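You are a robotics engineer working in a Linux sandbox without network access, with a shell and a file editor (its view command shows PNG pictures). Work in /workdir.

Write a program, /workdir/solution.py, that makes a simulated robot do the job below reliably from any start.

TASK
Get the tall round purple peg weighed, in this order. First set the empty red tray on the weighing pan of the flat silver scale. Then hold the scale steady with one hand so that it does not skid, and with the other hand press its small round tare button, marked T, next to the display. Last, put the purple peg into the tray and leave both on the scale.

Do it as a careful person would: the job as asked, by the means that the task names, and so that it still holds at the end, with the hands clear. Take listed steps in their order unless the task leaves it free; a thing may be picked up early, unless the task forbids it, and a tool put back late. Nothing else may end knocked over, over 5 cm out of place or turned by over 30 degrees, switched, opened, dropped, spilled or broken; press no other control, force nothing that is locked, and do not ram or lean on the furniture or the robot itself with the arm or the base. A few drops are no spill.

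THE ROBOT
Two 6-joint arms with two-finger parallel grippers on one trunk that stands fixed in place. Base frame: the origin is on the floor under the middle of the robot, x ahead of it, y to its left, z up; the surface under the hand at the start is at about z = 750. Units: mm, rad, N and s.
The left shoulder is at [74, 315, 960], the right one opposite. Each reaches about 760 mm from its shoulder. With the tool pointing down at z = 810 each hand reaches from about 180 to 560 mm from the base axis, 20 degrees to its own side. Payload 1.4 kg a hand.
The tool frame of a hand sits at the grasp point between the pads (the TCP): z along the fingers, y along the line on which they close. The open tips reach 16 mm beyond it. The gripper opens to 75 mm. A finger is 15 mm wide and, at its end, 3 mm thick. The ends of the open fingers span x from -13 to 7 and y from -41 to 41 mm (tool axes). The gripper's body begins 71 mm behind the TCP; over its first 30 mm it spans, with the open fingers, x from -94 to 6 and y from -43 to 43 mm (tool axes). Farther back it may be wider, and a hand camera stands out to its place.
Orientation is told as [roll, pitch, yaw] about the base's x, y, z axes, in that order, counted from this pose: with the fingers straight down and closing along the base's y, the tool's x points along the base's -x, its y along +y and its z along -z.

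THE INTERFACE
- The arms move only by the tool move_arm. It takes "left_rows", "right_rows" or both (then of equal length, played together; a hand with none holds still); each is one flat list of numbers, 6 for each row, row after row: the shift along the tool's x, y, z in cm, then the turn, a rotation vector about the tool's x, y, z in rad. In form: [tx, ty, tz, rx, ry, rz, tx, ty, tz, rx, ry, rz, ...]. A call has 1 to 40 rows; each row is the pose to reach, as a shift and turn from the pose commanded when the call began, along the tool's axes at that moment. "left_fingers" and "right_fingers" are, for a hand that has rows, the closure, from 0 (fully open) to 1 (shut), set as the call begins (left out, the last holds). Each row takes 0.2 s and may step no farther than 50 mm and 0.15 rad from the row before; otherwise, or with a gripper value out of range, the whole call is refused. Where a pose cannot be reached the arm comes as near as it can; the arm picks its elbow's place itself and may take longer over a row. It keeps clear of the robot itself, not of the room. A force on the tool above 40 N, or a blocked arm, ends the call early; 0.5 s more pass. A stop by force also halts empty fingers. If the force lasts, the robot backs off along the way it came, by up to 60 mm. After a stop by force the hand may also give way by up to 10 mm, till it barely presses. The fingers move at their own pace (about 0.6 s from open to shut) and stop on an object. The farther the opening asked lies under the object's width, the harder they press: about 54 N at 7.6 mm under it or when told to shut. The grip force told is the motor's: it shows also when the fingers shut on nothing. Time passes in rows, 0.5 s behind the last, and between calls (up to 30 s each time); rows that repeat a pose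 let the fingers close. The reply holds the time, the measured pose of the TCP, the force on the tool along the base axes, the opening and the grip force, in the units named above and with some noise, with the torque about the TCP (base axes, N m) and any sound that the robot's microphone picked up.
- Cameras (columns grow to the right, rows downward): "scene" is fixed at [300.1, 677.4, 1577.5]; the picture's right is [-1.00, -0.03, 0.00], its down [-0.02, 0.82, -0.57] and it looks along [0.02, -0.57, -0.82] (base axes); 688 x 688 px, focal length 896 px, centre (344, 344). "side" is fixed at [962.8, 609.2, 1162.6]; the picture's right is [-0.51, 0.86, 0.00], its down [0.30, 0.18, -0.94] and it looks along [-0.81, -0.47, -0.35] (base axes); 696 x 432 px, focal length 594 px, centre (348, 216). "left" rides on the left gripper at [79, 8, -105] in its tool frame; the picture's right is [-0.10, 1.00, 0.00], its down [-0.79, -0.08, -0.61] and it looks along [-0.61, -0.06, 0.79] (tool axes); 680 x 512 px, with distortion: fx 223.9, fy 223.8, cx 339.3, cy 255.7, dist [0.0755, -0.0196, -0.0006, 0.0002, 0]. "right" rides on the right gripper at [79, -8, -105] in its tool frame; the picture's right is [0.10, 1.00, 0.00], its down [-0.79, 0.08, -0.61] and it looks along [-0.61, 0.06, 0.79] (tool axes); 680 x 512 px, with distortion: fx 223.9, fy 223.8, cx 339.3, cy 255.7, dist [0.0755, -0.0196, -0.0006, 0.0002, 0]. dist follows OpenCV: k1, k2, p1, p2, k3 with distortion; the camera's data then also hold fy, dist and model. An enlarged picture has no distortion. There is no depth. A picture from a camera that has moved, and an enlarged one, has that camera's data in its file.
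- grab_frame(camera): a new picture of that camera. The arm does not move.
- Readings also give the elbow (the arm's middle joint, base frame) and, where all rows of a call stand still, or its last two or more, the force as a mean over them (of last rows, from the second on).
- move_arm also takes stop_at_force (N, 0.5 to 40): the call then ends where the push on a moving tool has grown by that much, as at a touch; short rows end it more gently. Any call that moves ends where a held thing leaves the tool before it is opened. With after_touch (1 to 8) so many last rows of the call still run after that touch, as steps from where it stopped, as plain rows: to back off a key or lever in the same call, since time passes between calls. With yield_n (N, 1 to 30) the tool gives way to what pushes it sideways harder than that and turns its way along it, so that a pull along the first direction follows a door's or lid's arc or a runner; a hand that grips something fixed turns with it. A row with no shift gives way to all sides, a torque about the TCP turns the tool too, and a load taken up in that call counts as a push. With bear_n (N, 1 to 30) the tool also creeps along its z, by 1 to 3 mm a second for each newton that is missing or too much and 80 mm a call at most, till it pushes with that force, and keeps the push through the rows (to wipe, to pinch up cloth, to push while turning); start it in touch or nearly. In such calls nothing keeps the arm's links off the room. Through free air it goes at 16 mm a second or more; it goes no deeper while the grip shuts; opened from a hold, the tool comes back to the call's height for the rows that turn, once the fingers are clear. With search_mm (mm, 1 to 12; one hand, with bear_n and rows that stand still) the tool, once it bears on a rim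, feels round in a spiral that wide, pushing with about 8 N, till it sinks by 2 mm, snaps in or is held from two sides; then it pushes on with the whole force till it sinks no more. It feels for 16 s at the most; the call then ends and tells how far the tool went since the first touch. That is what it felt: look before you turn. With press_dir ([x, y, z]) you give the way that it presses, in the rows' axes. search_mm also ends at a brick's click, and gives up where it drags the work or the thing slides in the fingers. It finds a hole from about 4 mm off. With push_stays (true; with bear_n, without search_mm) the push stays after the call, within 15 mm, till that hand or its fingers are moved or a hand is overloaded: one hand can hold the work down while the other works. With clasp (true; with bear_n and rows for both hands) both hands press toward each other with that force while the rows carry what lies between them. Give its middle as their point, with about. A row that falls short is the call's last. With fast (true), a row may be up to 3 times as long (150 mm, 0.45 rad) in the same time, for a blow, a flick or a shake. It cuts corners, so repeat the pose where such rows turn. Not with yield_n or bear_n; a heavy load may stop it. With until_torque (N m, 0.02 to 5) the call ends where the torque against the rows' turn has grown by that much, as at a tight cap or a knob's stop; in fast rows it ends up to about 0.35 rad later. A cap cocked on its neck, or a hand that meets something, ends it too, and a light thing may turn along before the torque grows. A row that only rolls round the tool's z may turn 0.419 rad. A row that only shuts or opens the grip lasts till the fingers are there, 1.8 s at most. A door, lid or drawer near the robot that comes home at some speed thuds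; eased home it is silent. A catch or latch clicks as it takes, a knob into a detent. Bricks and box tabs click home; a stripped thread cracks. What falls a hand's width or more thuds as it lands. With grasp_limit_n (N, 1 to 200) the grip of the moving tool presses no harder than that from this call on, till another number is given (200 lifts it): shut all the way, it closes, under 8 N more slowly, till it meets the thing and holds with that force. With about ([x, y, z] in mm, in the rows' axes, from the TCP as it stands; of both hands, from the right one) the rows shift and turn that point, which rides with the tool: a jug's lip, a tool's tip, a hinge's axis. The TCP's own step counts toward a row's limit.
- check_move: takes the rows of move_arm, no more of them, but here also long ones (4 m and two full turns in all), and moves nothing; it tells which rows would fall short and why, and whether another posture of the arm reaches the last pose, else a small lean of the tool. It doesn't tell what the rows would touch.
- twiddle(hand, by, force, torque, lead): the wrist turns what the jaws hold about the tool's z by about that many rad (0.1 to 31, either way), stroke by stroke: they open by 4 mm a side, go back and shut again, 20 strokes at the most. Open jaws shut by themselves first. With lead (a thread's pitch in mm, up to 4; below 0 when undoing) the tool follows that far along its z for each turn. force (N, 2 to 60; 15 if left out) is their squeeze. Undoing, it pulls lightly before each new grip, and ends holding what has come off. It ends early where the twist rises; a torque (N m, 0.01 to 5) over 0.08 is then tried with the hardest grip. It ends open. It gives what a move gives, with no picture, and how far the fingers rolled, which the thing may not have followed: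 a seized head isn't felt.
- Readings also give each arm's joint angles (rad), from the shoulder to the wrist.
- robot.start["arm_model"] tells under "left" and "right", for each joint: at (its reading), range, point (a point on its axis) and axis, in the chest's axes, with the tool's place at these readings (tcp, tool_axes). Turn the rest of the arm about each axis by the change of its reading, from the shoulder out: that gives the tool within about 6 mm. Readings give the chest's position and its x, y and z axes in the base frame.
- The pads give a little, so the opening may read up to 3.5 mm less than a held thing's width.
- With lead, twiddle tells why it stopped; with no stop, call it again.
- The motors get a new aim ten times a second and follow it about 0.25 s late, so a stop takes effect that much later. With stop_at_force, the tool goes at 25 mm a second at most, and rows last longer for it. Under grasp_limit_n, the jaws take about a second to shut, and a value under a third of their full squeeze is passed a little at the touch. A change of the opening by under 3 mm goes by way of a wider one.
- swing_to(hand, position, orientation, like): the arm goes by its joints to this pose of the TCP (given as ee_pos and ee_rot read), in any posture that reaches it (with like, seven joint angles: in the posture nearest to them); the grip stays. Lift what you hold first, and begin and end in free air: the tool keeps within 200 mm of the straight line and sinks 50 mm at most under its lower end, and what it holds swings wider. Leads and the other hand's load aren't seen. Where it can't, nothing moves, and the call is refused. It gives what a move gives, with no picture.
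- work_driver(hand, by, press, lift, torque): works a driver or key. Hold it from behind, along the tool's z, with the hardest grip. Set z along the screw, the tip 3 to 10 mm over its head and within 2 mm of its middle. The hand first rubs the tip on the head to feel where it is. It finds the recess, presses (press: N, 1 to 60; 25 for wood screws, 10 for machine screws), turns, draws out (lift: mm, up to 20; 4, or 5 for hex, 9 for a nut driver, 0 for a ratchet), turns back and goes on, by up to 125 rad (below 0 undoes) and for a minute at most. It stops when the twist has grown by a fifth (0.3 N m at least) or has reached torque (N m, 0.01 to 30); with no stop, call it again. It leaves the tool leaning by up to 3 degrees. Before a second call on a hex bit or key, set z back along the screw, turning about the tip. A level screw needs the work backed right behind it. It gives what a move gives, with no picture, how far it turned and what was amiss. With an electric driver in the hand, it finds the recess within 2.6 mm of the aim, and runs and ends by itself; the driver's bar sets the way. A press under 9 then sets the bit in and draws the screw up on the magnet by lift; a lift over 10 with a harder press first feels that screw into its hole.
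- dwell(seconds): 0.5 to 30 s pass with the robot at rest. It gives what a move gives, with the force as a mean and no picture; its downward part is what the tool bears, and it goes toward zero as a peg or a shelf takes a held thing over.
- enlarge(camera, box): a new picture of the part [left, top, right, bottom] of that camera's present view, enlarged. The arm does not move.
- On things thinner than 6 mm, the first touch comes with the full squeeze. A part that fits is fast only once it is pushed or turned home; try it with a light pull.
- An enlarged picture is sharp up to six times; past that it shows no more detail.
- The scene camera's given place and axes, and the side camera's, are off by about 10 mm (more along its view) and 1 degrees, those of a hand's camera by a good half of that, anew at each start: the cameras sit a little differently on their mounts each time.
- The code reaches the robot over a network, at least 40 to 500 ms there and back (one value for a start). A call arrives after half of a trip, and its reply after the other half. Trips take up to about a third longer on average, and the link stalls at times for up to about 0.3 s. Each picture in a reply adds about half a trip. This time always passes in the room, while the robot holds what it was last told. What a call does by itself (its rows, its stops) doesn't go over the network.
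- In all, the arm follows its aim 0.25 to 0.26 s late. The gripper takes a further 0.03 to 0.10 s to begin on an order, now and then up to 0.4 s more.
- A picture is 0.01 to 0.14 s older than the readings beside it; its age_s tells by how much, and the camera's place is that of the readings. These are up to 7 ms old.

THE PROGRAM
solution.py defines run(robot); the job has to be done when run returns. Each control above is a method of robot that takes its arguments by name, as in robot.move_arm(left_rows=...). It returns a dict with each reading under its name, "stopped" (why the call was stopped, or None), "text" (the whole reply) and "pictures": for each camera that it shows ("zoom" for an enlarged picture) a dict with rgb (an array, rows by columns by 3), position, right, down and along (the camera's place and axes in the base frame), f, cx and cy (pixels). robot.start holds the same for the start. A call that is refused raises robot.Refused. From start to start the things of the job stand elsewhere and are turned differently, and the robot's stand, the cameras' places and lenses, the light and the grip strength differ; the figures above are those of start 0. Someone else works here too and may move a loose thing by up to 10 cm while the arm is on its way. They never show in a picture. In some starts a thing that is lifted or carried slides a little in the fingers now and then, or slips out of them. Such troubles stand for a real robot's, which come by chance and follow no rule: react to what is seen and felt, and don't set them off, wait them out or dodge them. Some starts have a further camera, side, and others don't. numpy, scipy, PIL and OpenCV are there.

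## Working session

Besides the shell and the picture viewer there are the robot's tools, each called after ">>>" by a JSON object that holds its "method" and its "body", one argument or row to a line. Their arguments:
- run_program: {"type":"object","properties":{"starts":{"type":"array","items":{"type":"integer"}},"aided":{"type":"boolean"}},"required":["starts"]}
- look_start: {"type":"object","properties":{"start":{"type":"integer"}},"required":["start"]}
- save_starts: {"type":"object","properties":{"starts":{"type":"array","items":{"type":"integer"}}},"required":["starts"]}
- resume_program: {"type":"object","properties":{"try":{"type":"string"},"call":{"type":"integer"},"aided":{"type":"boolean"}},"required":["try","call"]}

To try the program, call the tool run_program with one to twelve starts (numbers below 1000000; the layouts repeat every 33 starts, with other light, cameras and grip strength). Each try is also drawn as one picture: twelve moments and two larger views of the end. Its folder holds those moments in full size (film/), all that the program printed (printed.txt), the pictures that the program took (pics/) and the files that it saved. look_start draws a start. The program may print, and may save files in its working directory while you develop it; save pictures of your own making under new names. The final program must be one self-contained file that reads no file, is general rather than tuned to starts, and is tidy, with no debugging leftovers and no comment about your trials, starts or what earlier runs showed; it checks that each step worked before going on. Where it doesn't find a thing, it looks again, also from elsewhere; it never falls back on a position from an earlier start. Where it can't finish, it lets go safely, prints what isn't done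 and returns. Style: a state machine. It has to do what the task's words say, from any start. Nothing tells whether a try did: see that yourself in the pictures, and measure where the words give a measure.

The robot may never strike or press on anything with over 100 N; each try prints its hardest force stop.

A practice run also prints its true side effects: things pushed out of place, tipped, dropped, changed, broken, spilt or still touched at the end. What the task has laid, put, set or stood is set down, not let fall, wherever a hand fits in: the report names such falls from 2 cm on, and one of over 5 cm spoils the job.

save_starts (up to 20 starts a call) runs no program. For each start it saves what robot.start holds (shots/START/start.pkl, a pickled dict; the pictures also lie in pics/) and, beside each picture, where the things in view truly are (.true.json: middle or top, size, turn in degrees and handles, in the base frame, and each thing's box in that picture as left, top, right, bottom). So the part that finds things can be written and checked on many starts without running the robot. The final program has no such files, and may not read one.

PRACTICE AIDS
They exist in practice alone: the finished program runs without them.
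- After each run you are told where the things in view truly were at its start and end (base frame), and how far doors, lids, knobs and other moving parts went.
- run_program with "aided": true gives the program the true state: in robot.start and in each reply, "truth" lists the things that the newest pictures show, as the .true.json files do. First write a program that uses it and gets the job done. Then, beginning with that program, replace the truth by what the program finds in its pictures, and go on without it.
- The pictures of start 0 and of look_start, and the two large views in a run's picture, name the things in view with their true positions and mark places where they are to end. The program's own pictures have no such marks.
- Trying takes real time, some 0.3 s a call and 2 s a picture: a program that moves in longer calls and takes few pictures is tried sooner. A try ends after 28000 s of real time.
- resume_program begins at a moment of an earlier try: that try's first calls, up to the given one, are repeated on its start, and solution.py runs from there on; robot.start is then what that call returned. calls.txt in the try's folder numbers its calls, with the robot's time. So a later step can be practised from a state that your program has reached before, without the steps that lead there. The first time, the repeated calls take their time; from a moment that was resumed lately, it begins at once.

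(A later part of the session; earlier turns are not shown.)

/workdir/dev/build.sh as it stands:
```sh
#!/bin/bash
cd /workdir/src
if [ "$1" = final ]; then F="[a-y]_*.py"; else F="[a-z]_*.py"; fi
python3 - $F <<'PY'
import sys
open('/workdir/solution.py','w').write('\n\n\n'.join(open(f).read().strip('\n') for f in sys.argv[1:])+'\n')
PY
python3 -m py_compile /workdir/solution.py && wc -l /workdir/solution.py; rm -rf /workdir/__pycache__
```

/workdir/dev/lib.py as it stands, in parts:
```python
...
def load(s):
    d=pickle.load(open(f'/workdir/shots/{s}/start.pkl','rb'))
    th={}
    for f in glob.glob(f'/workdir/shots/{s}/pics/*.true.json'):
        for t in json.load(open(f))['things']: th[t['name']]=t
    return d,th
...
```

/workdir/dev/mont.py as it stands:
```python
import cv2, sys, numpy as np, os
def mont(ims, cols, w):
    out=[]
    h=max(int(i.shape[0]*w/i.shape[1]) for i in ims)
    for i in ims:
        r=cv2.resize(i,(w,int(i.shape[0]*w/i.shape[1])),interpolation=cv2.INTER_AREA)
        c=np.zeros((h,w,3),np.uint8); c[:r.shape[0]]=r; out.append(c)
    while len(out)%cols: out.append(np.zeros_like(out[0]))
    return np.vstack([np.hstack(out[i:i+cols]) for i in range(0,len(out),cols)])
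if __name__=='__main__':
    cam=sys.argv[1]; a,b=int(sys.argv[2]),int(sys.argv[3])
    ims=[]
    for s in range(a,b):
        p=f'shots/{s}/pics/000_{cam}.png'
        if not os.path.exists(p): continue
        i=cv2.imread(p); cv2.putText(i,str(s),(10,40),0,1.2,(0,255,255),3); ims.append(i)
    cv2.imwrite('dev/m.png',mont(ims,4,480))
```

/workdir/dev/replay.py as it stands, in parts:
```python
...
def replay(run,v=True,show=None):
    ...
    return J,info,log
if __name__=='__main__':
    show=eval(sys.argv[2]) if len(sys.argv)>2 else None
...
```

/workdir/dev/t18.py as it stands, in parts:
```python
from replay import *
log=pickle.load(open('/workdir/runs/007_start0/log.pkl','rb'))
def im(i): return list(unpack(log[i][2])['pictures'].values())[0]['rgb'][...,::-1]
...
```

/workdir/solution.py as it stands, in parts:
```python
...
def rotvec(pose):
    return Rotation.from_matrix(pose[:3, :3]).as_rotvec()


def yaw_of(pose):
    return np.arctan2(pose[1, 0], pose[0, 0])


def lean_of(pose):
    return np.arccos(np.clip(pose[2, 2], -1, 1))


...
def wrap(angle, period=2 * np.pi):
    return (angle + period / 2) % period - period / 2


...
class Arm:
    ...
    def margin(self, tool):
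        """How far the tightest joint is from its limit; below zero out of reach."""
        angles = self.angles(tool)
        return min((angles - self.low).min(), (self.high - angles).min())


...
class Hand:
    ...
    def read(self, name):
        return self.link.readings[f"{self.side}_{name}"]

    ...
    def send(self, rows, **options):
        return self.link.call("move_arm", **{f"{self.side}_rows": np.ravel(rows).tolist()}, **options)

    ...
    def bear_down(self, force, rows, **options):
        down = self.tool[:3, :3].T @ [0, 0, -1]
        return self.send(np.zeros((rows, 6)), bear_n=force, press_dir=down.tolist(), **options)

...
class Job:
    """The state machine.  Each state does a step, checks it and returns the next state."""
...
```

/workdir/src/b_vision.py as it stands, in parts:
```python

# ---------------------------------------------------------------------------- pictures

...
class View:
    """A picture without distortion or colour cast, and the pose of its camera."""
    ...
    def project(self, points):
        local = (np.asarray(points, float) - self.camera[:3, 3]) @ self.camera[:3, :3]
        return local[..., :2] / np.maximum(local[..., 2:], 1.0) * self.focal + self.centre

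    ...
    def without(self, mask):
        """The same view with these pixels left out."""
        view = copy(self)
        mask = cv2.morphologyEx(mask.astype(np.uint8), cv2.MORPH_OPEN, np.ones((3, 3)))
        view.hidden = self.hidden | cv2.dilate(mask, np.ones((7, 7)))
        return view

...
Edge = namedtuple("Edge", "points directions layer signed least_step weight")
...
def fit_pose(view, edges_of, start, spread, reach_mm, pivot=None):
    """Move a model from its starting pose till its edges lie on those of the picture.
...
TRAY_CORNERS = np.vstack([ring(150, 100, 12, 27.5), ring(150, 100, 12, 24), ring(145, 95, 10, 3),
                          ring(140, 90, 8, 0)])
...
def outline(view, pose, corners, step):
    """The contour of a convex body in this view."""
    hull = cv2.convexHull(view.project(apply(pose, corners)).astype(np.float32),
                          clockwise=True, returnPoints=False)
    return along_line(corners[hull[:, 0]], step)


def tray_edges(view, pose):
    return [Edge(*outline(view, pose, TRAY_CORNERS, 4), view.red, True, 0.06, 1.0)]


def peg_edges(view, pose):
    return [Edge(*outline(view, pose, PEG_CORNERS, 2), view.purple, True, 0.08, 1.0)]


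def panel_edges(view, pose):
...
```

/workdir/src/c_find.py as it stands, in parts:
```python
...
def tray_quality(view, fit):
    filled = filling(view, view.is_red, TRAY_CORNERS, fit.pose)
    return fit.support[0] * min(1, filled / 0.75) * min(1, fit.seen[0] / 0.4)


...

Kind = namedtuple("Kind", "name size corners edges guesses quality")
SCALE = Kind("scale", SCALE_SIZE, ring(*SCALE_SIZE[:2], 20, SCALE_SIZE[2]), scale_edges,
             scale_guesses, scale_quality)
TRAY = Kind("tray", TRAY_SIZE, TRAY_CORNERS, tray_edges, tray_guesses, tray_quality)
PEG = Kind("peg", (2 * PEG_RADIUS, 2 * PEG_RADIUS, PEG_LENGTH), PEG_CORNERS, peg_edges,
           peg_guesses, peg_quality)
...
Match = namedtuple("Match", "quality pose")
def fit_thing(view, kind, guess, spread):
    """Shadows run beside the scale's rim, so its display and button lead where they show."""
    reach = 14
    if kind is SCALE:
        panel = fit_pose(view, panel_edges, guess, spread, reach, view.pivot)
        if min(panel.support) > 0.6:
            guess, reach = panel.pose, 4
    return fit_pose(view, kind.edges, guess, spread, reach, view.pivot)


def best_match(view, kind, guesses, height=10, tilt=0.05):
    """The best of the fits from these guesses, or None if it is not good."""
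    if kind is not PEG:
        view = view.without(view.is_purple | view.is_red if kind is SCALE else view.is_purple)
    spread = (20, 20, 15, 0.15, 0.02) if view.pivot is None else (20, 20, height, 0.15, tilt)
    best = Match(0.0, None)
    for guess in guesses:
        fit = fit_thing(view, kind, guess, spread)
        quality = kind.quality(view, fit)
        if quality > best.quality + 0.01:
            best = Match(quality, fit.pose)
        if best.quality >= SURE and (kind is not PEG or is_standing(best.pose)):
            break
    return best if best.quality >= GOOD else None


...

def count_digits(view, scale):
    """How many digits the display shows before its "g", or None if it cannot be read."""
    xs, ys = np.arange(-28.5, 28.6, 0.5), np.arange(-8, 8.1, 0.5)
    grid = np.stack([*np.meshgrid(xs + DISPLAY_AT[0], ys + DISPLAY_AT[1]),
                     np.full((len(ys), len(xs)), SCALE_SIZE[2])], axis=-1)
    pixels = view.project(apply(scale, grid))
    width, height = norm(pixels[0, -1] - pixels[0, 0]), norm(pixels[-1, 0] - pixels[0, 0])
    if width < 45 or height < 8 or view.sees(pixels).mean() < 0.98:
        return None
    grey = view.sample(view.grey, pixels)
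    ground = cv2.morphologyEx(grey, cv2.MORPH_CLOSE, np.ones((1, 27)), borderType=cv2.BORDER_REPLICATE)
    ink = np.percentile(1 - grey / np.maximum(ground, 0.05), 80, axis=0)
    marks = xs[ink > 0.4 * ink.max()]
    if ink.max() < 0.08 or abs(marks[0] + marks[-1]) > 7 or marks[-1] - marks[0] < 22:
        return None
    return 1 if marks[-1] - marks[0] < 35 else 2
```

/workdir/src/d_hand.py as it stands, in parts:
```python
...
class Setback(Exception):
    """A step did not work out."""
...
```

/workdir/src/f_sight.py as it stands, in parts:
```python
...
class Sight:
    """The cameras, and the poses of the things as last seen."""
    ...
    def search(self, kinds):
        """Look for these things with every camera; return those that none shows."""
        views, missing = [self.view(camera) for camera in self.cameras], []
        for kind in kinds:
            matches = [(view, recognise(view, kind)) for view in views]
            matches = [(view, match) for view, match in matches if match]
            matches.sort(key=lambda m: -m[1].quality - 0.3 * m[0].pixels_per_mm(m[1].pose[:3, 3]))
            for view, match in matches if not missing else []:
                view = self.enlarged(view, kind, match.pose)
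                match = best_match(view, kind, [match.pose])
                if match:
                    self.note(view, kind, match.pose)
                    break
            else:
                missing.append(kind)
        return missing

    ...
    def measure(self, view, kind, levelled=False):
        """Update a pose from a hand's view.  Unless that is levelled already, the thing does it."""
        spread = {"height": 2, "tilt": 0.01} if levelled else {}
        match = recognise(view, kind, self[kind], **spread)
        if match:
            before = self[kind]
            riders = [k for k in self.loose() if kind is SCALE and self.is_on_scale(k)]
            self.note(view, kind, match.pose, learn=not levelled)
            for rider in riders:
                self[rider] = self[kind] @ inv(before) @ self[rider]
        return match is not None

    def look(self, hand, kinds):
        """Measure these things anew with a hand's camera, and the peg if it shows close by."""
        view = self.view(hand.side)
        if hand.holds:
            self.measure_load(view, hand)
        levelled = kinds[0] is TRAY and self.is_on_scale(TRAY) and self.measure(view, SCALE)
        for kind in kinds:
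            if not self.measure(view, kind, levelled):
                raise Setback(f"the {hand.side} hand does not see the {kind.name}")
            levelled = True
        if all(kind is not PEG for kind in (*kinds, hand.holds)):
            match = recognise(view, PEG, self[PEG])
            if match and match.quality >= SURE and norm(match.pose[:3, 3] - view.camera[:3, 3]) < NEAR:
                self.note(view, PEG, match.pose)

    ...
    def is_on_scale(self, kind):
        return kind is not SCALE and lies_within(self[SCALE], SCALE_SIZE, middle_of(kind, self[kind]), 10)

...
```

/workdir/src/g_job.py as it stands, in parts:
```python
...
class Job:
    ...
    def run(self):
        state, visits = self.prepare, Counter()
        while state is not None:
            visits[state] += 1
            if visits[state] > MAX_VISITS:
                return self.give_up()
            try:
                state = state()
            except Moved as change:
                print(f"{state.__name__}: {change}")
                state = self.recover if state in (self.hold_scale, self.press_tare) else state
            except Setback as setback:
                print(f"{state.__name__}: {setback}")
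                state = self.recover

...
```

View /workdir/dev/m.png

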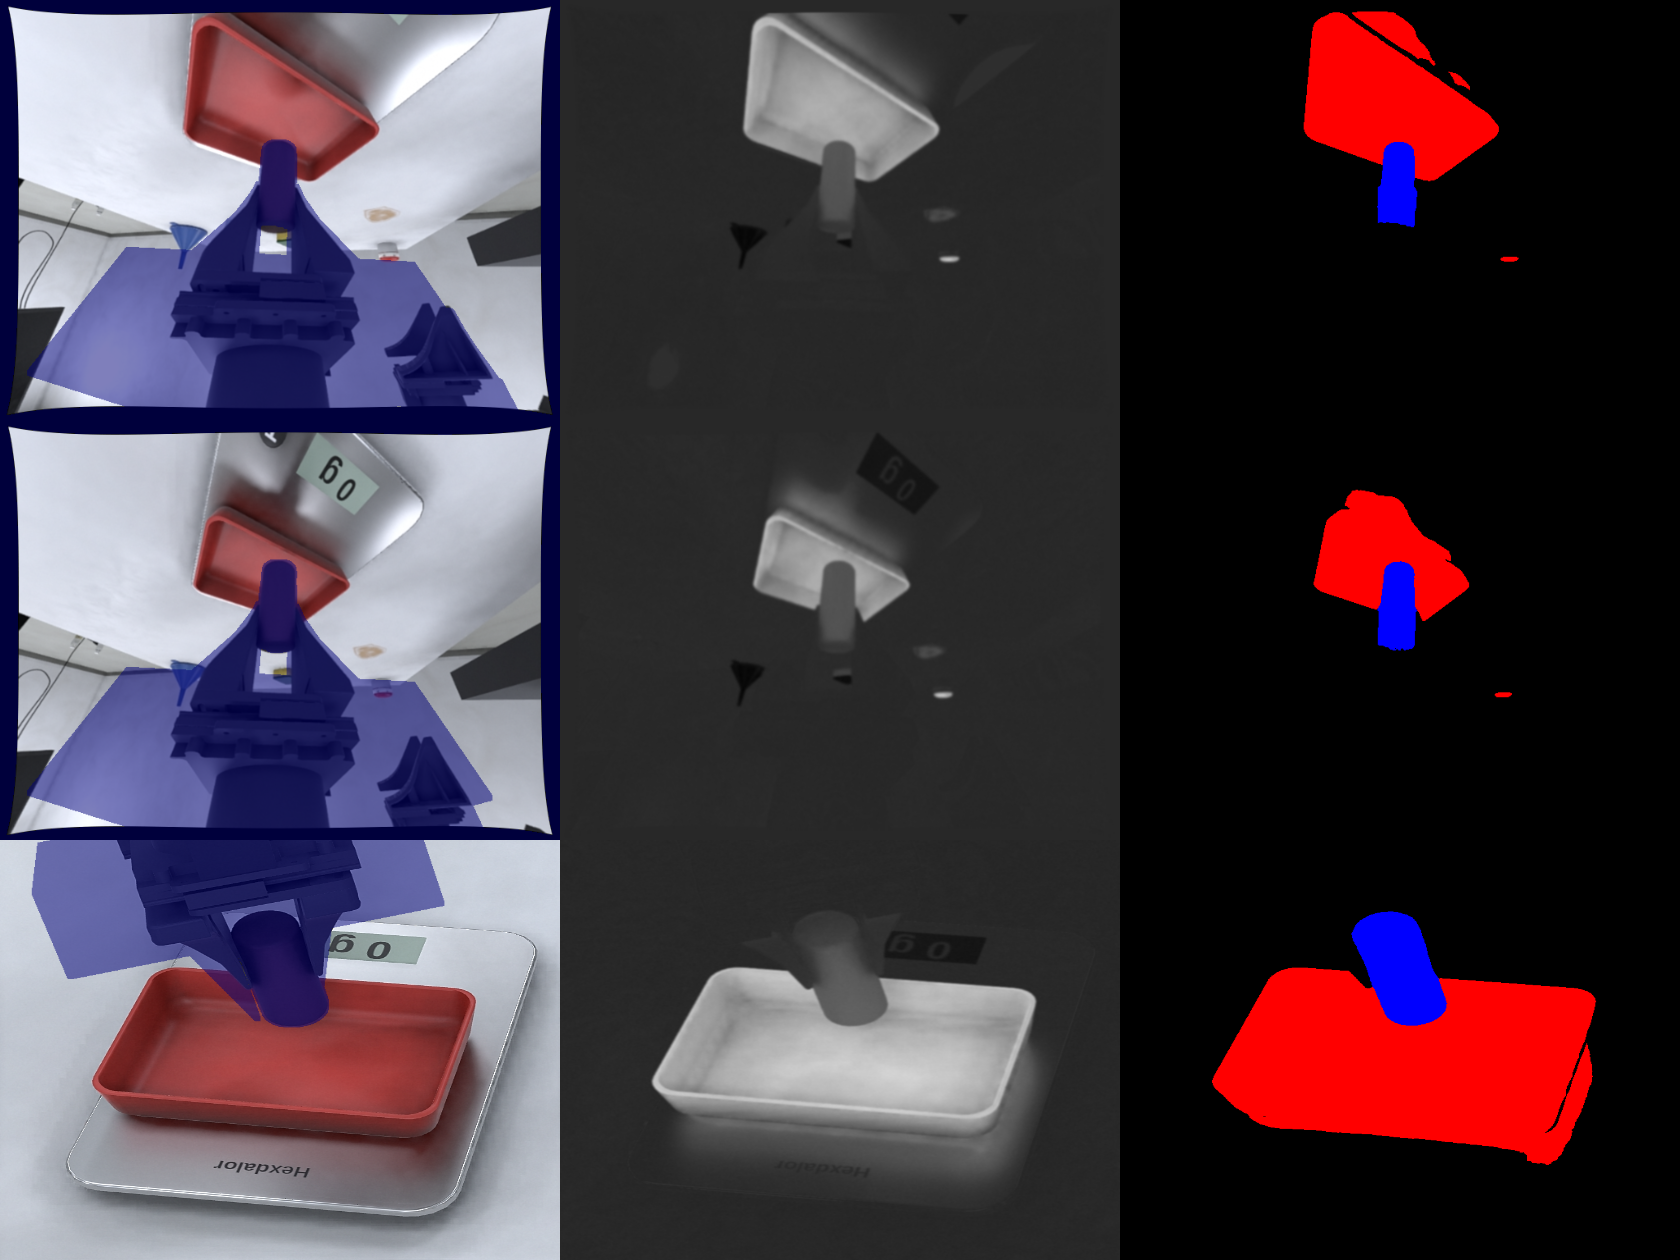

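```bash
cd /workdir/dev; cat > t20.py <<'E'
from replay import *
def views_of(run):
    views={}
    vw=Sight.view
    def view(self,c,box=None):
        x=vw(self,c,box); views[self.link.robot.i]=(x,self.link.robot.pic); return x
    Sight.view=view
    try: replay(run,False)
    finally: Sight.view=vw
    return views
if __name__=='__main__':
  L=[]
  for run,ids in [('008_start3',[87,97,95,103,12,16]),('008_start1',[12,16,20,24,28,32])]:
    views=views_of(run); print(list(views))
    for i in ids:
        i=min(views,key=lambda k:abs(k-i))
        v,p=views[i]; r=-v.dark; ex=v.red/(r+0.03)
        L.append(cv2.resize(np.clip(ex*300+20,0,255).astype('u1'),(470,354)))
  cv2.imwrite('m.png',np.vstack([np.hstack(L[i:i+4]) for i in range(0,12,4)]))
E
python3 t20.py | grep '^\[' | cut -c1-300
```

```text
[5, 6, 7, 8, 9, 10, 11, 15, 17, 19, 21, 23, 27, 29, 31, 33, 40, 44, 46, 48, 53, 55, 57, 59, 66, 67, 75, 77, 79, 81, 85, 87, 89, 90, 91, 92, 93, 94, 95, 97, 98, 99, 100, 101, 102, 103, 105, 107, 109, 111, 112, 113, 114, 115, 116, 117, 119, 120, 121, 122, 123, 124, 125, 127, 129, 131, 132, 133, 134, 1
[5, 6, 7, 8, 9, 10, 11, 15, 17, 19, 23, 25, 27, 29, 36, 40, 42, 44, 49, 51, 53, 55, 57, 61, 68, 69, 77, 79, 81, 83, 87, 89, 91, 92, 93, 94, 95, 96, 97, 99, 101, 103, 104, 105, 106, 107, 108, 109, 111, 113, 116, 117, 118, 119, 120, 121, 122, 124, 126, 128, 130, 136, 137, 138]
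```

View /workdir/dev/m.png

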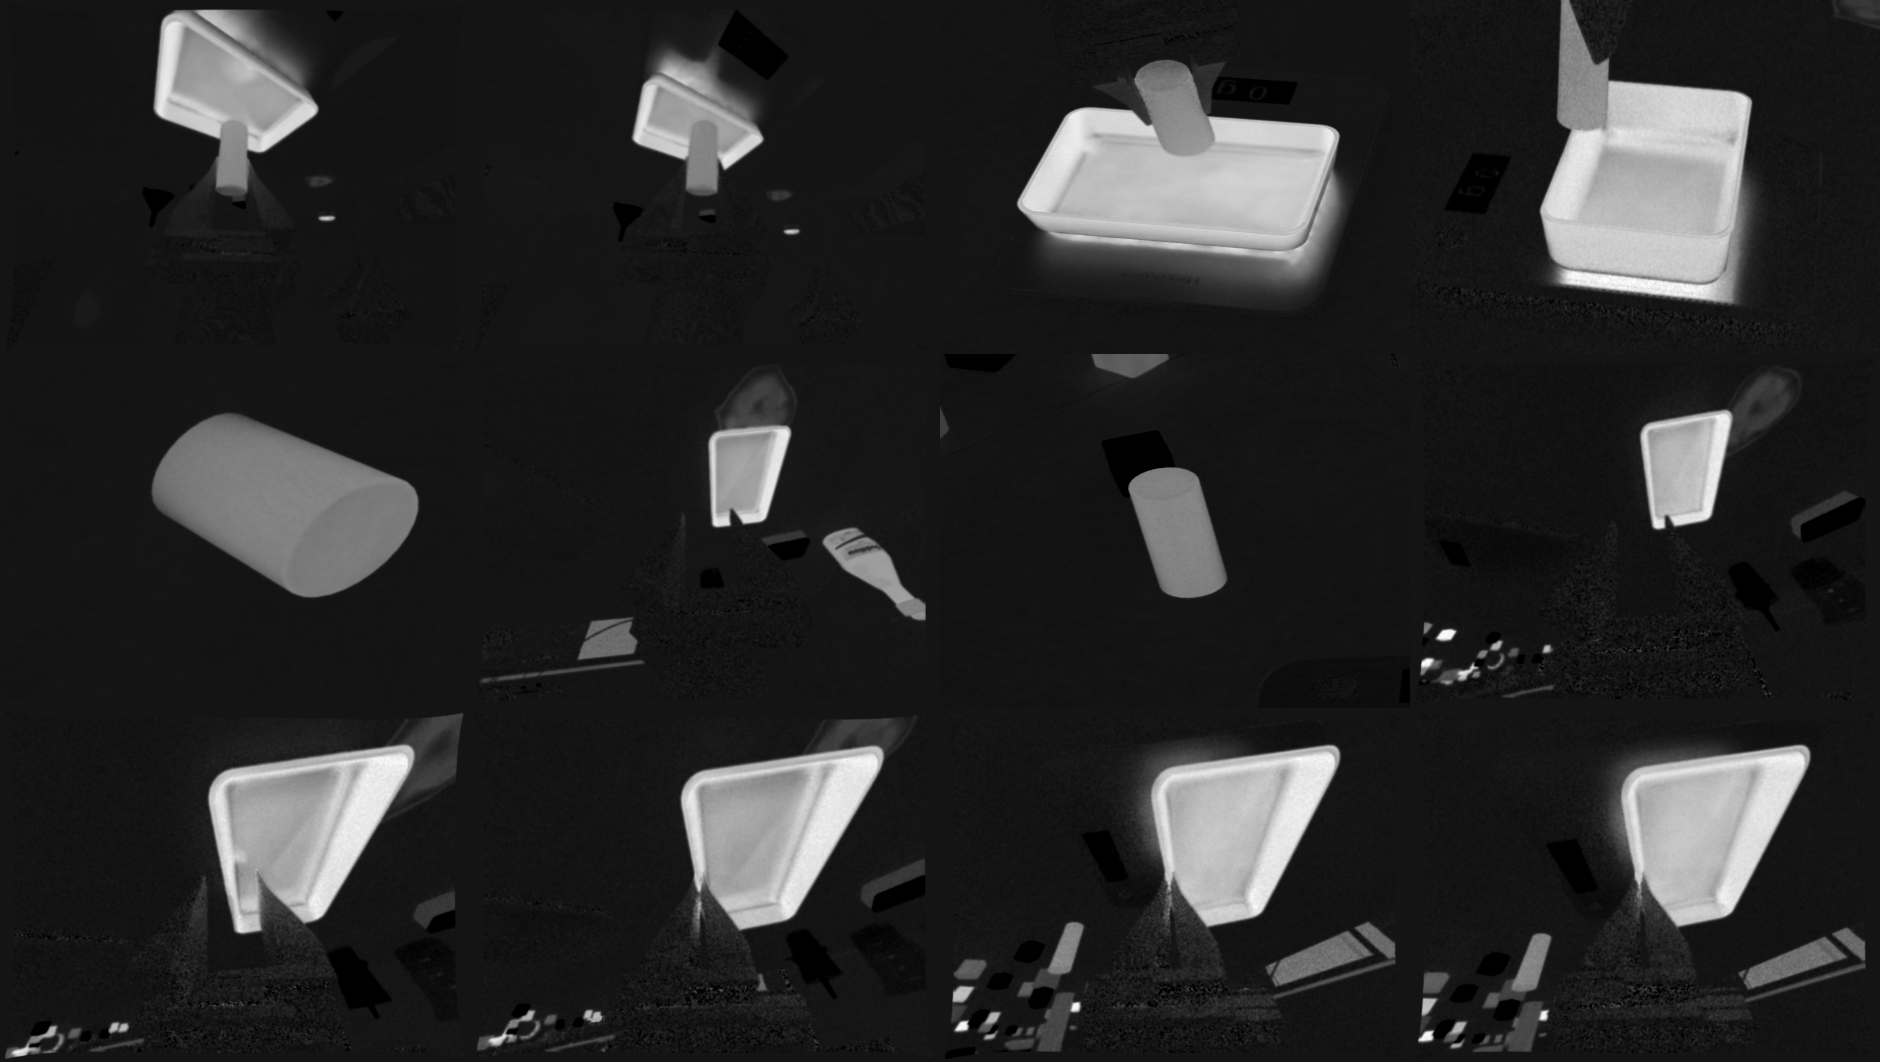

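```bash
cd /workdir/dev; cat > replay.py <<'E'
"""replay.py RUN [pics] : runs the run's own solution.py against its recorded log, printing a trace; overlays -> m.png"""
import glob, pickle, sys, types, re
import numpy as np, cv2
np.set_printoptions(precision=2,suppress=True,linewidth=200)
class End(BaseException): pass
def unpack(rep):
    rep=dict(rep)
    if rep.get('pictures'): rep['pictures']={k:{**p,'rgb':cv2.imdecode(p['rgb'],1)} for k,p in rep['pictures'].items()}
    return rep
class Fake:
    class Refused(Exception): pass
    def __init__(s,log,v): s.log=log; s.i=0; s.start=unpack(log[0][2]); s.v=v; s.pic=None
    def __getattr__(s,name):
        def f(**k):
            s.i+=1
            if s.i>=len(s.log): raise End('log ended')
            n,kk,rep=s.log[s.i]
            if n!=name: raise End(f'diverged at {s.i}: {name} vs {n}')
            if isinstance(rep,str): print(s.i,'REFUSED',rep); raise s.Refused(rep)
            rep=unpack(rep)
            if rep.get('pictures'): s.pic=list(rep['pictures'].values())[0]
            if s.v and name in('move_arm','dwell'):
                h='left' if 'left_rows' in kk else 'right'
                rows=np.array(kk.get(h+'_rows',[0]*6)).reshape(-1,6)
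                ex={a:(round(b,2) if isinstance(b,float) else b) for a,b in kk.items() if 'rows' not in a and a!='press_dir'}
                tx=[l for l in rep['text'].split('\n') if 'out of reach' in l or 'short' in l or 'heard' in l or 'clear of' in l]
                print(f"{s.i:3d} {rep['time']:.0f}s {h[0]} n{len(rows)} d{np.round(rows[-1,:3]*10).astype(int)} {ex or ''} -> {np.round(rep[h+'_ee_pos']).astype(int)} F{np.round(rep[h+'_force']).astype(int)} w{rep[h+'_grip_width']}",rep['stopped'] or '',*tx)
            return rep
        return f
def base(view,pic):
    rgb=pic['rgb']
    if pic.get('dist') is not None:
        lens=np.array([[view.focal[0],0,view.centre[0]],[0,view.focal[1],view.centre[1]],[0,0,1]]); rgb=cv2.undistort(rgb,lens,np.asarray(pic['dist'],float))
    im=rgb[...,::-1].copy(); im[view.hidden>0]=im[view.hidden>0]//2+np.array([60,0,0],'u1'); return im
def draw(im,view,kind,pose,col=(0,255,0)):
    for edges in getattr(kind,'models',None) or [kind.edges]:
      for e in edges(view,pose):
        for u in view.project(e.points@pose[:3,:3].T+pose[:3,3]):
            if np.abs(u).max()<5000: cv2.circle(im,(int((u[0]+.5)*8-4),int((u[1]+.5)*8-4)),8,col,-1,cv2.LINE_AA,3)
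    return im
def sheet(L,name='/workdir/dev/m.png',n=4,size=(476,358)):
    L=[cv2.resize(x,size,interpolation=cv2.INTER_AREA) for x in L]
    while len(L)%n: L.append(L[0]*0)
    cv2.imwrite(name,np.vstack([np.hstack(L[i:i+n]) for i in range(0,len(L),n)]))
def folder(run): return sorted(glob.glob(f'/workdir/runs/{run}') or glob.glob(f'/workdir/runs/{run}*'))[0]
def replay(run,v=True,show=None):
    d=folder(run); log=pickle.load(open(d+'/log.pkl','rb')); R=Fake(log,v); ims={}; cases=[]
    G={'__name__':'sol'}; exec(compile(open(d+'/solution.py').read(),'sol','exec'),G); S=types.SimpleNamespace(**G)
    np.set_printoptions(precision=2,suppress=True,linewidth=200)
    bm=G['best_match']; cd=G['count_digits']; vw=S.Sight.view; inv=np.linalg.inv
    def view(self,c,box=None):
        x=vw(self,c,box); x.n=R.i
        if show and R.i in show: ims[R.i]=base(x,R.pic); cv2.putText(ims[R.i],f'{R.i} {c}',(5,25),0,0.8,(0,255,255),2)
        return x
    def best(view,kind,g,**k):
        first=[]
        def gen():
            for x in g: first.append(x.copy()); yield x
        m=bm(view,kind,gen(),**k)
        if m and view.n in ims: draw(ims[view.n],view,kind,m.pose)
        t=''; k2=k.get('tilt')==0.1
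        if m and k2:
            h=J.sight.hands[view.source]; l=inv(h.tool)@m.pose; t=f' LOAD {l[:3,3].round(1)}'
        cases.append(dict(run=d,n=view.n,source=view.source,kind=kind.name,guesses=first,kw=k,camera=view.camera.copy(),pivot=None if view.pivot is None else view.pivot.copy(),hidden=np.packbits(view.hidden),q=m.quality if m else 0,pose=m.pose if m else None,state=state[0],load=k2))
        if v and (m or k2): print(f'      pic{view.n} {view.source} {kind.name}',f'q{m.quality:.2f} {m.pose[:3,3].round().astype(int)} yaw{np.degrees(S.yaw_of(m.pose)):.0f} lean{S.lean_of(m.pose):.2f}{t}' if m else 'none')
        return m
    def count(view,p):
        c=cd(view,p)
        if v: print(f'      pic{view.n} digits',c)
        return c
    G['best_match'],G['count_digits'],S.Sight.view=best,count,view
    if not v: G['print']=lambda *a:None
    J=S.Job(R); state=['']
    for n in 'prepare recover survey grasp_tray set_tray put_back inspect hold_scale press_tare check_tare grasp_peg set_peg finish give_up'.split():
        def w(f,n):
            def g():
                state[0]=n
                if v: print('==',n,'tilt',[np.degrees(S.rotvec(h.tilt)[:2]).round(1).tolist()+[round(float(h.rise),1)] for h in J.hands])
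                return f()
            g.__name__=n; return g
        setattr(J,n,w(getattr(J,n),n))
    try: J.run()
    except End as e: print('END',e)
    if show: sheet([ims[i] for i in show if i in ims])
    pickle.dump(cases,open(d+'/cases.pkl','wb'))
    return J,cases,log
if __name__=='__main__':
    show=eval(sys.argv[2]) if len(sys.argv)>2 else None
    replay(sys.argv[1],True,show)
E
cat > cases.py <<'E'
from lib import *
import replay as rp, os
KINDS={k.name:k for k in (SCALE,TRAY,PEG)}
def cases(pattern,pick=lambda c:True):
    for d in sorted(glob.glob(f'/workdir/runs/{pattern}')):
        if not os.path.exists(d+'/log.pkl'): continue
        if not os.path.exists(d+'/cases.pkl'): rp.replay(os.path.basename(d),False)
        log=pickle.load(open(d+'/log.pkl','rb'))
        for c in pickle.load(open(d+'/cases.pkl','rb')):
            if pick(c):
                pic=list(rp.unpack(log[c['n']][2])['pictures'].values())[0]
                v=View(pic,c['camera'],c['pivot']); v.hidden=np.unpackbits(c['hidden'])[:v.hidden.size].reshape(v.hidden.shape); v.source=c['source']
                c['name']=os.path.basename(d)+f":{c['n']} {c['source']} {c['state']}"
                yield c,v,pic
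E
cd ../src; python3 - <<'E'
import re
s=open('b_vision.py').read()
s=s.replace('''def tray_edges(view, pose):
    return [Edge(*outline(view, pose, TRAY_CORNERS, 4), view.red, True, 0.06, 1.0)]
''','''def tray_edges(view, pose):
    return [Edge(*outline(view, pose, TRAY_CORNERS, 4), view.red, True, 0.06, 1.0)]


def tray_rim_edges(view, pose):
    """On the shiny scale the tray's foot fades into its mirror image, and the rim stands out."""
    return [Edge(*outline(view, pose, TRAY_CORNERS[TRAY_CORNERS[:, 2] > 20], 4), view.red, True, 0.04, 1.0)]
''')
open('b_vision.py','w').write(s)
s=open('c_find.py').read()
s=s.replace('"name size corners edges guesses quality"','"name size corners models guesses quality"')
s=s.replace('''SCALE_SIZE[2]), scale_edges,
''','''SCALE_SIZE[2]), [scale_edges],
''').replace('TRAY_CORNERS, tray_edges, tray_guesses, tray_quality)','TRAY_CORNERS, [tray_edges, tray_rim_edges], tray_guesses,\n            tray_quality)').replace('PEG_CORNERS, peg_edges,','PEG_CORNERS, [peg_edges],')
s=s.replace('''    return fit_pose(view, kind.edges, guess, spread, reach, view.pivot)
''','''    fits = [fit_pose(view, model, guess, spread, reach, view.pivot) for model in kind.models]
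    return max((Match(kind.quality(view, fit), fit.pose) for fit in fits), key=lambda m: m.quality)
''')
s=s.replace('''        fit = fit_thing(view, kind, guess, spread)
        quality = kind.quality(view, fit)
        if quality > best.quality + 0.01:
            best = Match(quality, fit.pose)
''','''        match = fit_thing(view, kind, guess, spread)
        if match.quality > best.quality + 0.01:
            best = match
''')
open('c_find.py','w').write(s)
E
cd ../dev; cat > t21.py <<'E'
from cases import *
def f(p): return f'{p[:3,3].round().astype(int)} y{np.degrees(wrap(yaw_of(p),np.pi)):.0f} l{lean_of(p):.2f}'
for c,v,pic in cases(sys.argv[1],lambda c:c['kind']=='tray' and c['guesses'] and c['n']<=int(sys.argv[2])):
    w=v.without(v.is_purple); spread=(20,20,15,0.15,0.02) if v.pivot is None else (20,20,10,0.15,0.1 if c['load'] else 0.05)
    out=[]
    for m in TRAY.models:
        fits=[fit_pose(w,m,g,spread,14,v.pivot) for g in c['guesses'][:2]]
        fit=max(fits,key=lambda x:tray_quality(w,x)); out.append(f'q{tray_quality(w,fit):.2f} {f(fit.pose)}')
    print(c['name'][9:].ljust(26),'L' if c['load'] else ' ',' | '.join(out))
E
python3 t21.py 008_start3 135
```

```text
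3:5 left survey              q0.98 [441 368 751] y5 l0.02 | q0.98 [438 368 752] y6 l0.03
3:7 scene survey             q0.93 [424 361 752] y8 l0.02 | q1.00 [432 367 767] y7 l0.01
3:8 side survey              q1.00 [413 402 745] y8 l0.02 | q0.95 [427 387 751] y10 l0.01
3:10 scene survey            q0.89 [421 359 748] y8 l0.03 | q1.00 [431 366 764] y7 l0.01
3:15 left grasp_tray         q0.94 [440 372 751] y6 l0.02 | q1.00 [439 372 751] y5 l0.02
3:17 left grasp_tray         q0.98 [437 371 750] y6 l0.01 | q1.00 [437 371 750] y6 l0.01
3:19 left grasp_tray         q0.94 [437 371 750] y6 l0.01 | q1.00 [436 371 751] y6 l0.00
3:21 left grasp_tray         q0.96 [436 371 750] y6 l0.00 | q0.99 [435 371 750] y6 l0.01
3:23 left grasp_tray         q0.92 [437 371 750] y6 l0.00 | q0.98 [435 370 750] y6 l0.00
3:27 left grasp_tray       L q0.91 [435 372 794] y6 l0.01 | q1.00 [434 371 795] y5 l0.02
3:29 left set_tray         L q0.90 [482  22 797] y-45 l0.01 | q1.00 [481  22 798] y-46 l0.02
3:31 left set_tray         L q0.90 [499  32 796] y-47 l0.01 | q1.00 [498  33 797] y-48 l0.01
3:33 left set_tray         L q0.90 [494  31 772] y-47 l0.00 | q1.00 [493  31 774] y-47 l0.02
3:40 left inspect            q0.85 [501  34 765] y-47 l0.11 | q1.00 [498  31 767] y-47 l0.02
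3:87 right set_peg           q0.77 [502  40 767] y-43 l0.13 | q1.00 [498  35 769] y-44 l0.06
3:89 right set_peg           q0.80 [504  49 764] y-43 l0.07 | q1.00 [500  44 766] y-44 l0.04
3:90 left survey             q0.79 [477  36 765] y-47 l0.07 | q0.91 [480  34 765] y-47 l0.05
3:91 right survey            q0.81 [504  49 764] y-43 l0.07 | q1.00 [500  44 766] y-44 l0.04
3:92 scene survey            q0.95 [489  21 774] y-45 l0.02 | q1.00 [493  33 786] y-45 l0.01
3:93 side survey             q0.86 [493  48 765] y-45 l0.04 | q0.90 [503  39 768] y-46 l0.09
3:95 scene survey            q0.72 [479  10 772] y-45 l0.01 | q0.99 [492  31 783] y-45 l0.01
3:97 right set_peg           q0.82 [504  47 761] y-43 l0.13 | q1.00 [497  39 765] y-44 l0.03
3:98 left survey             q1.00 [490  23 764] y-47 l0.05 | q1.00 [486  27 765] y-47 l0.02
3:99 right survey            q0.81 [504  47 761] y-43 l0.13 | q1.00 [497  39 765] y-44 l0.03
3:100 scene survey           q0.96 [489  21 774] y-45 l0.02 | q0.98 [493  32 785] y-45 l0.00
3:101 side survey            q1.00 [483  57 763] y-45 l0.02 | q0.90 [503  39 768] y-46 l0.09
3:103 side survey            q0.96 [485  56 763] y-45 l0.02 | q0.88 [489  52 766] y-44 l0.02
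3:105 right set_peg          q0.76 [501  46 764] y-43 l0.10 | q1.00 [496  42 766] y-44 l0.03
3:107 right set_peg          q0.84 [505  47 769] y-44 l0.06 | q1.00 [501  43 771] y-44 l0.03
3:109 right set_peg          q0.87 [504  49 769] y-43 l0.04 | q1.00 [500  45 771] y-44 l0.03
3:111 right set_peg          q0.82 [506  47 770] y-44 l0.07 | q1.00 [501  42 772] y-44 l0.02
3:112 left survey            q0.78 [477  37 766] y-47 l0.06 | q0.91 [479  35 765] y-47 l0.04
3:113 right survey           q0.82 [506  47 770] y-44 l0.07 | q1.00 [501  42 772] y-44 l0.02
3:114 scene survey           q0.95 [489  21 774] y-46 l0.01 | q1.00 [493  33 786] y-45 l0.01
3:115 side survey            q0.86 [493  48 765] y-45 l0.04 | q0.91 [503  39 768] y-46 l0.09
3:117 scene survey           q0.74 [479  11 772] y-45 l0.01 | q0.99 [492  31 783] y-45 l0.01
3:119 right set_peg          q0.84 [505  47 763] y-43 l0.12 | q1.00 [498  40 766] y-44 l0.02
3:120 left survey            q0.97 [490  22 764] y-47 l0.05 | q0.98 [486  26 764] y-47 l0.02
3:121 right survey           q0.84 [505  47 763] y-43 l0.12 | q1.00 [498  40 766] y-44 l0.02
3:122 scene survey           q0.96 [489  21 774] y-45 l0.02 | q0.99 [493  32 785] y-45 l0.00
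3:123 side survey            q1.00 [483  57 763] y-45 l0.02 | q0.91 [503  39 768] y-46 l0.09
3:125 side survey            q0.96 [485  55 763] y-45 l0.02 | q0.87 [489  52 766] y-44 l0.02
3:127 right set_peg          q0.83 [501  46 764] y-43 l0.09 | q1.00 [497  42 766] y-44 l0.02
3:129 right set_peg          q0.85 [504  47 768] y-43 l0.07 | q1.00 [500  42 770] y-44 l0.02
3:131 right set_peg          q0.83 [501  49 765] y-43 l0.08 | q1.00 [497  44 767] y-44 l0.02
3:132 left survey            q0.78 [477  36 766] y-47 l0.06 | q0.90 [480  34 765] y-47 l0.05
3:133 right survey           q0.83 [501  49 765] y-43 l0.08 | q1.00 [497  44 767] y-44 l0.03
3:134 scene survey           q0.94 [489  21 774] y-45 l0.02 | q1.00 [493  33 785] y-45 l0.00
3:135 side survey            q0.87 [493  48 765] y-45 l0.04 | q0.91 [503  39 767] y-46 l0.09
```

```bash
cd /workdir/src; python3 - <<'E'
s=open('f_sight.py').read()
old=s[s.index("        levelled = kinds[0] is TRAY and self.is_on_scale(TRAY)"):s.index("        if all(kind is not PEG for kind in (*kinds, hand.holds)):")]
s=s.replace(old,'''        for kind in kinds:
            if not self.measure(view, kind, levelled=kind is not kinds[0]):
                raise Setback(f"the {hand.side} hand does not see the {kind.name}")
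''')
s=s.replace('spread = {"height": 2, "tilt": 0.01} if levelled else {}','spread = {"height": 3, "tilt": 0.02} if levelled else {}')
open('f_sight.py','w').write(s)
s=open('g_job.py').read()
s=s.replace('''state = self.recover if state in (self.hold_scale, self.press_tare) else state''','''state = state if state in (self.grasp_tray, self.set_tray, self.grasp_peg) else self.recover''')
open('g_job.py','w').write(s)
E
../dev/build.sh; cd ../dev; python3 replay.py 008_start2 | grep -B8 -A3 'does not see' | cut -c1-150
```

```text
1406 /workdir/solution.py
      pic21 left tray q1.00 [375 299 751] yaw78 lean0.02
 22 28s l n3 d[0 0 0] {'left_fingers': 1.0} -> [330 308 770] F[1 1 1] w2.0 
 23 29s l n3 d[0 0 0] {'left_fingers': 1.0} -> [330 308 770] F[1 0 1] w2.0 
 24 31s l n4 d[  1  13 -53]  -> [328 309 818] F[ 0  0 -3] w2.0 
      pic25 left tray q1.00 [373 299 798] yaw78 lean0.03 LOAD [ 0.6 43.5 26.4]
== set_tray tilt [[-0.1, -0.9, -0.1], [0.0, 0.0, 0.0]]
 26 35s l n15 d[-229  139   27]  -> [423  54 815] F[-4  5  0] w2.0 
      pic27 left tray q1.00 [465  76 796] yaw117 lean0.01 LOAD [ 0.6 43.4 26.5]
set_tray: the left hand does not see the scale
== recover tilt [[-0.1, -0.9, -0.1], [0.0, 0.0, 0.0]]
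== survey tilt [[-0.1, -0.9, -0.1], [0.0, 0.0, 0.0]]
      pic29 right scale q0.91 [490  58 745] yaw-64 lean0.01
```

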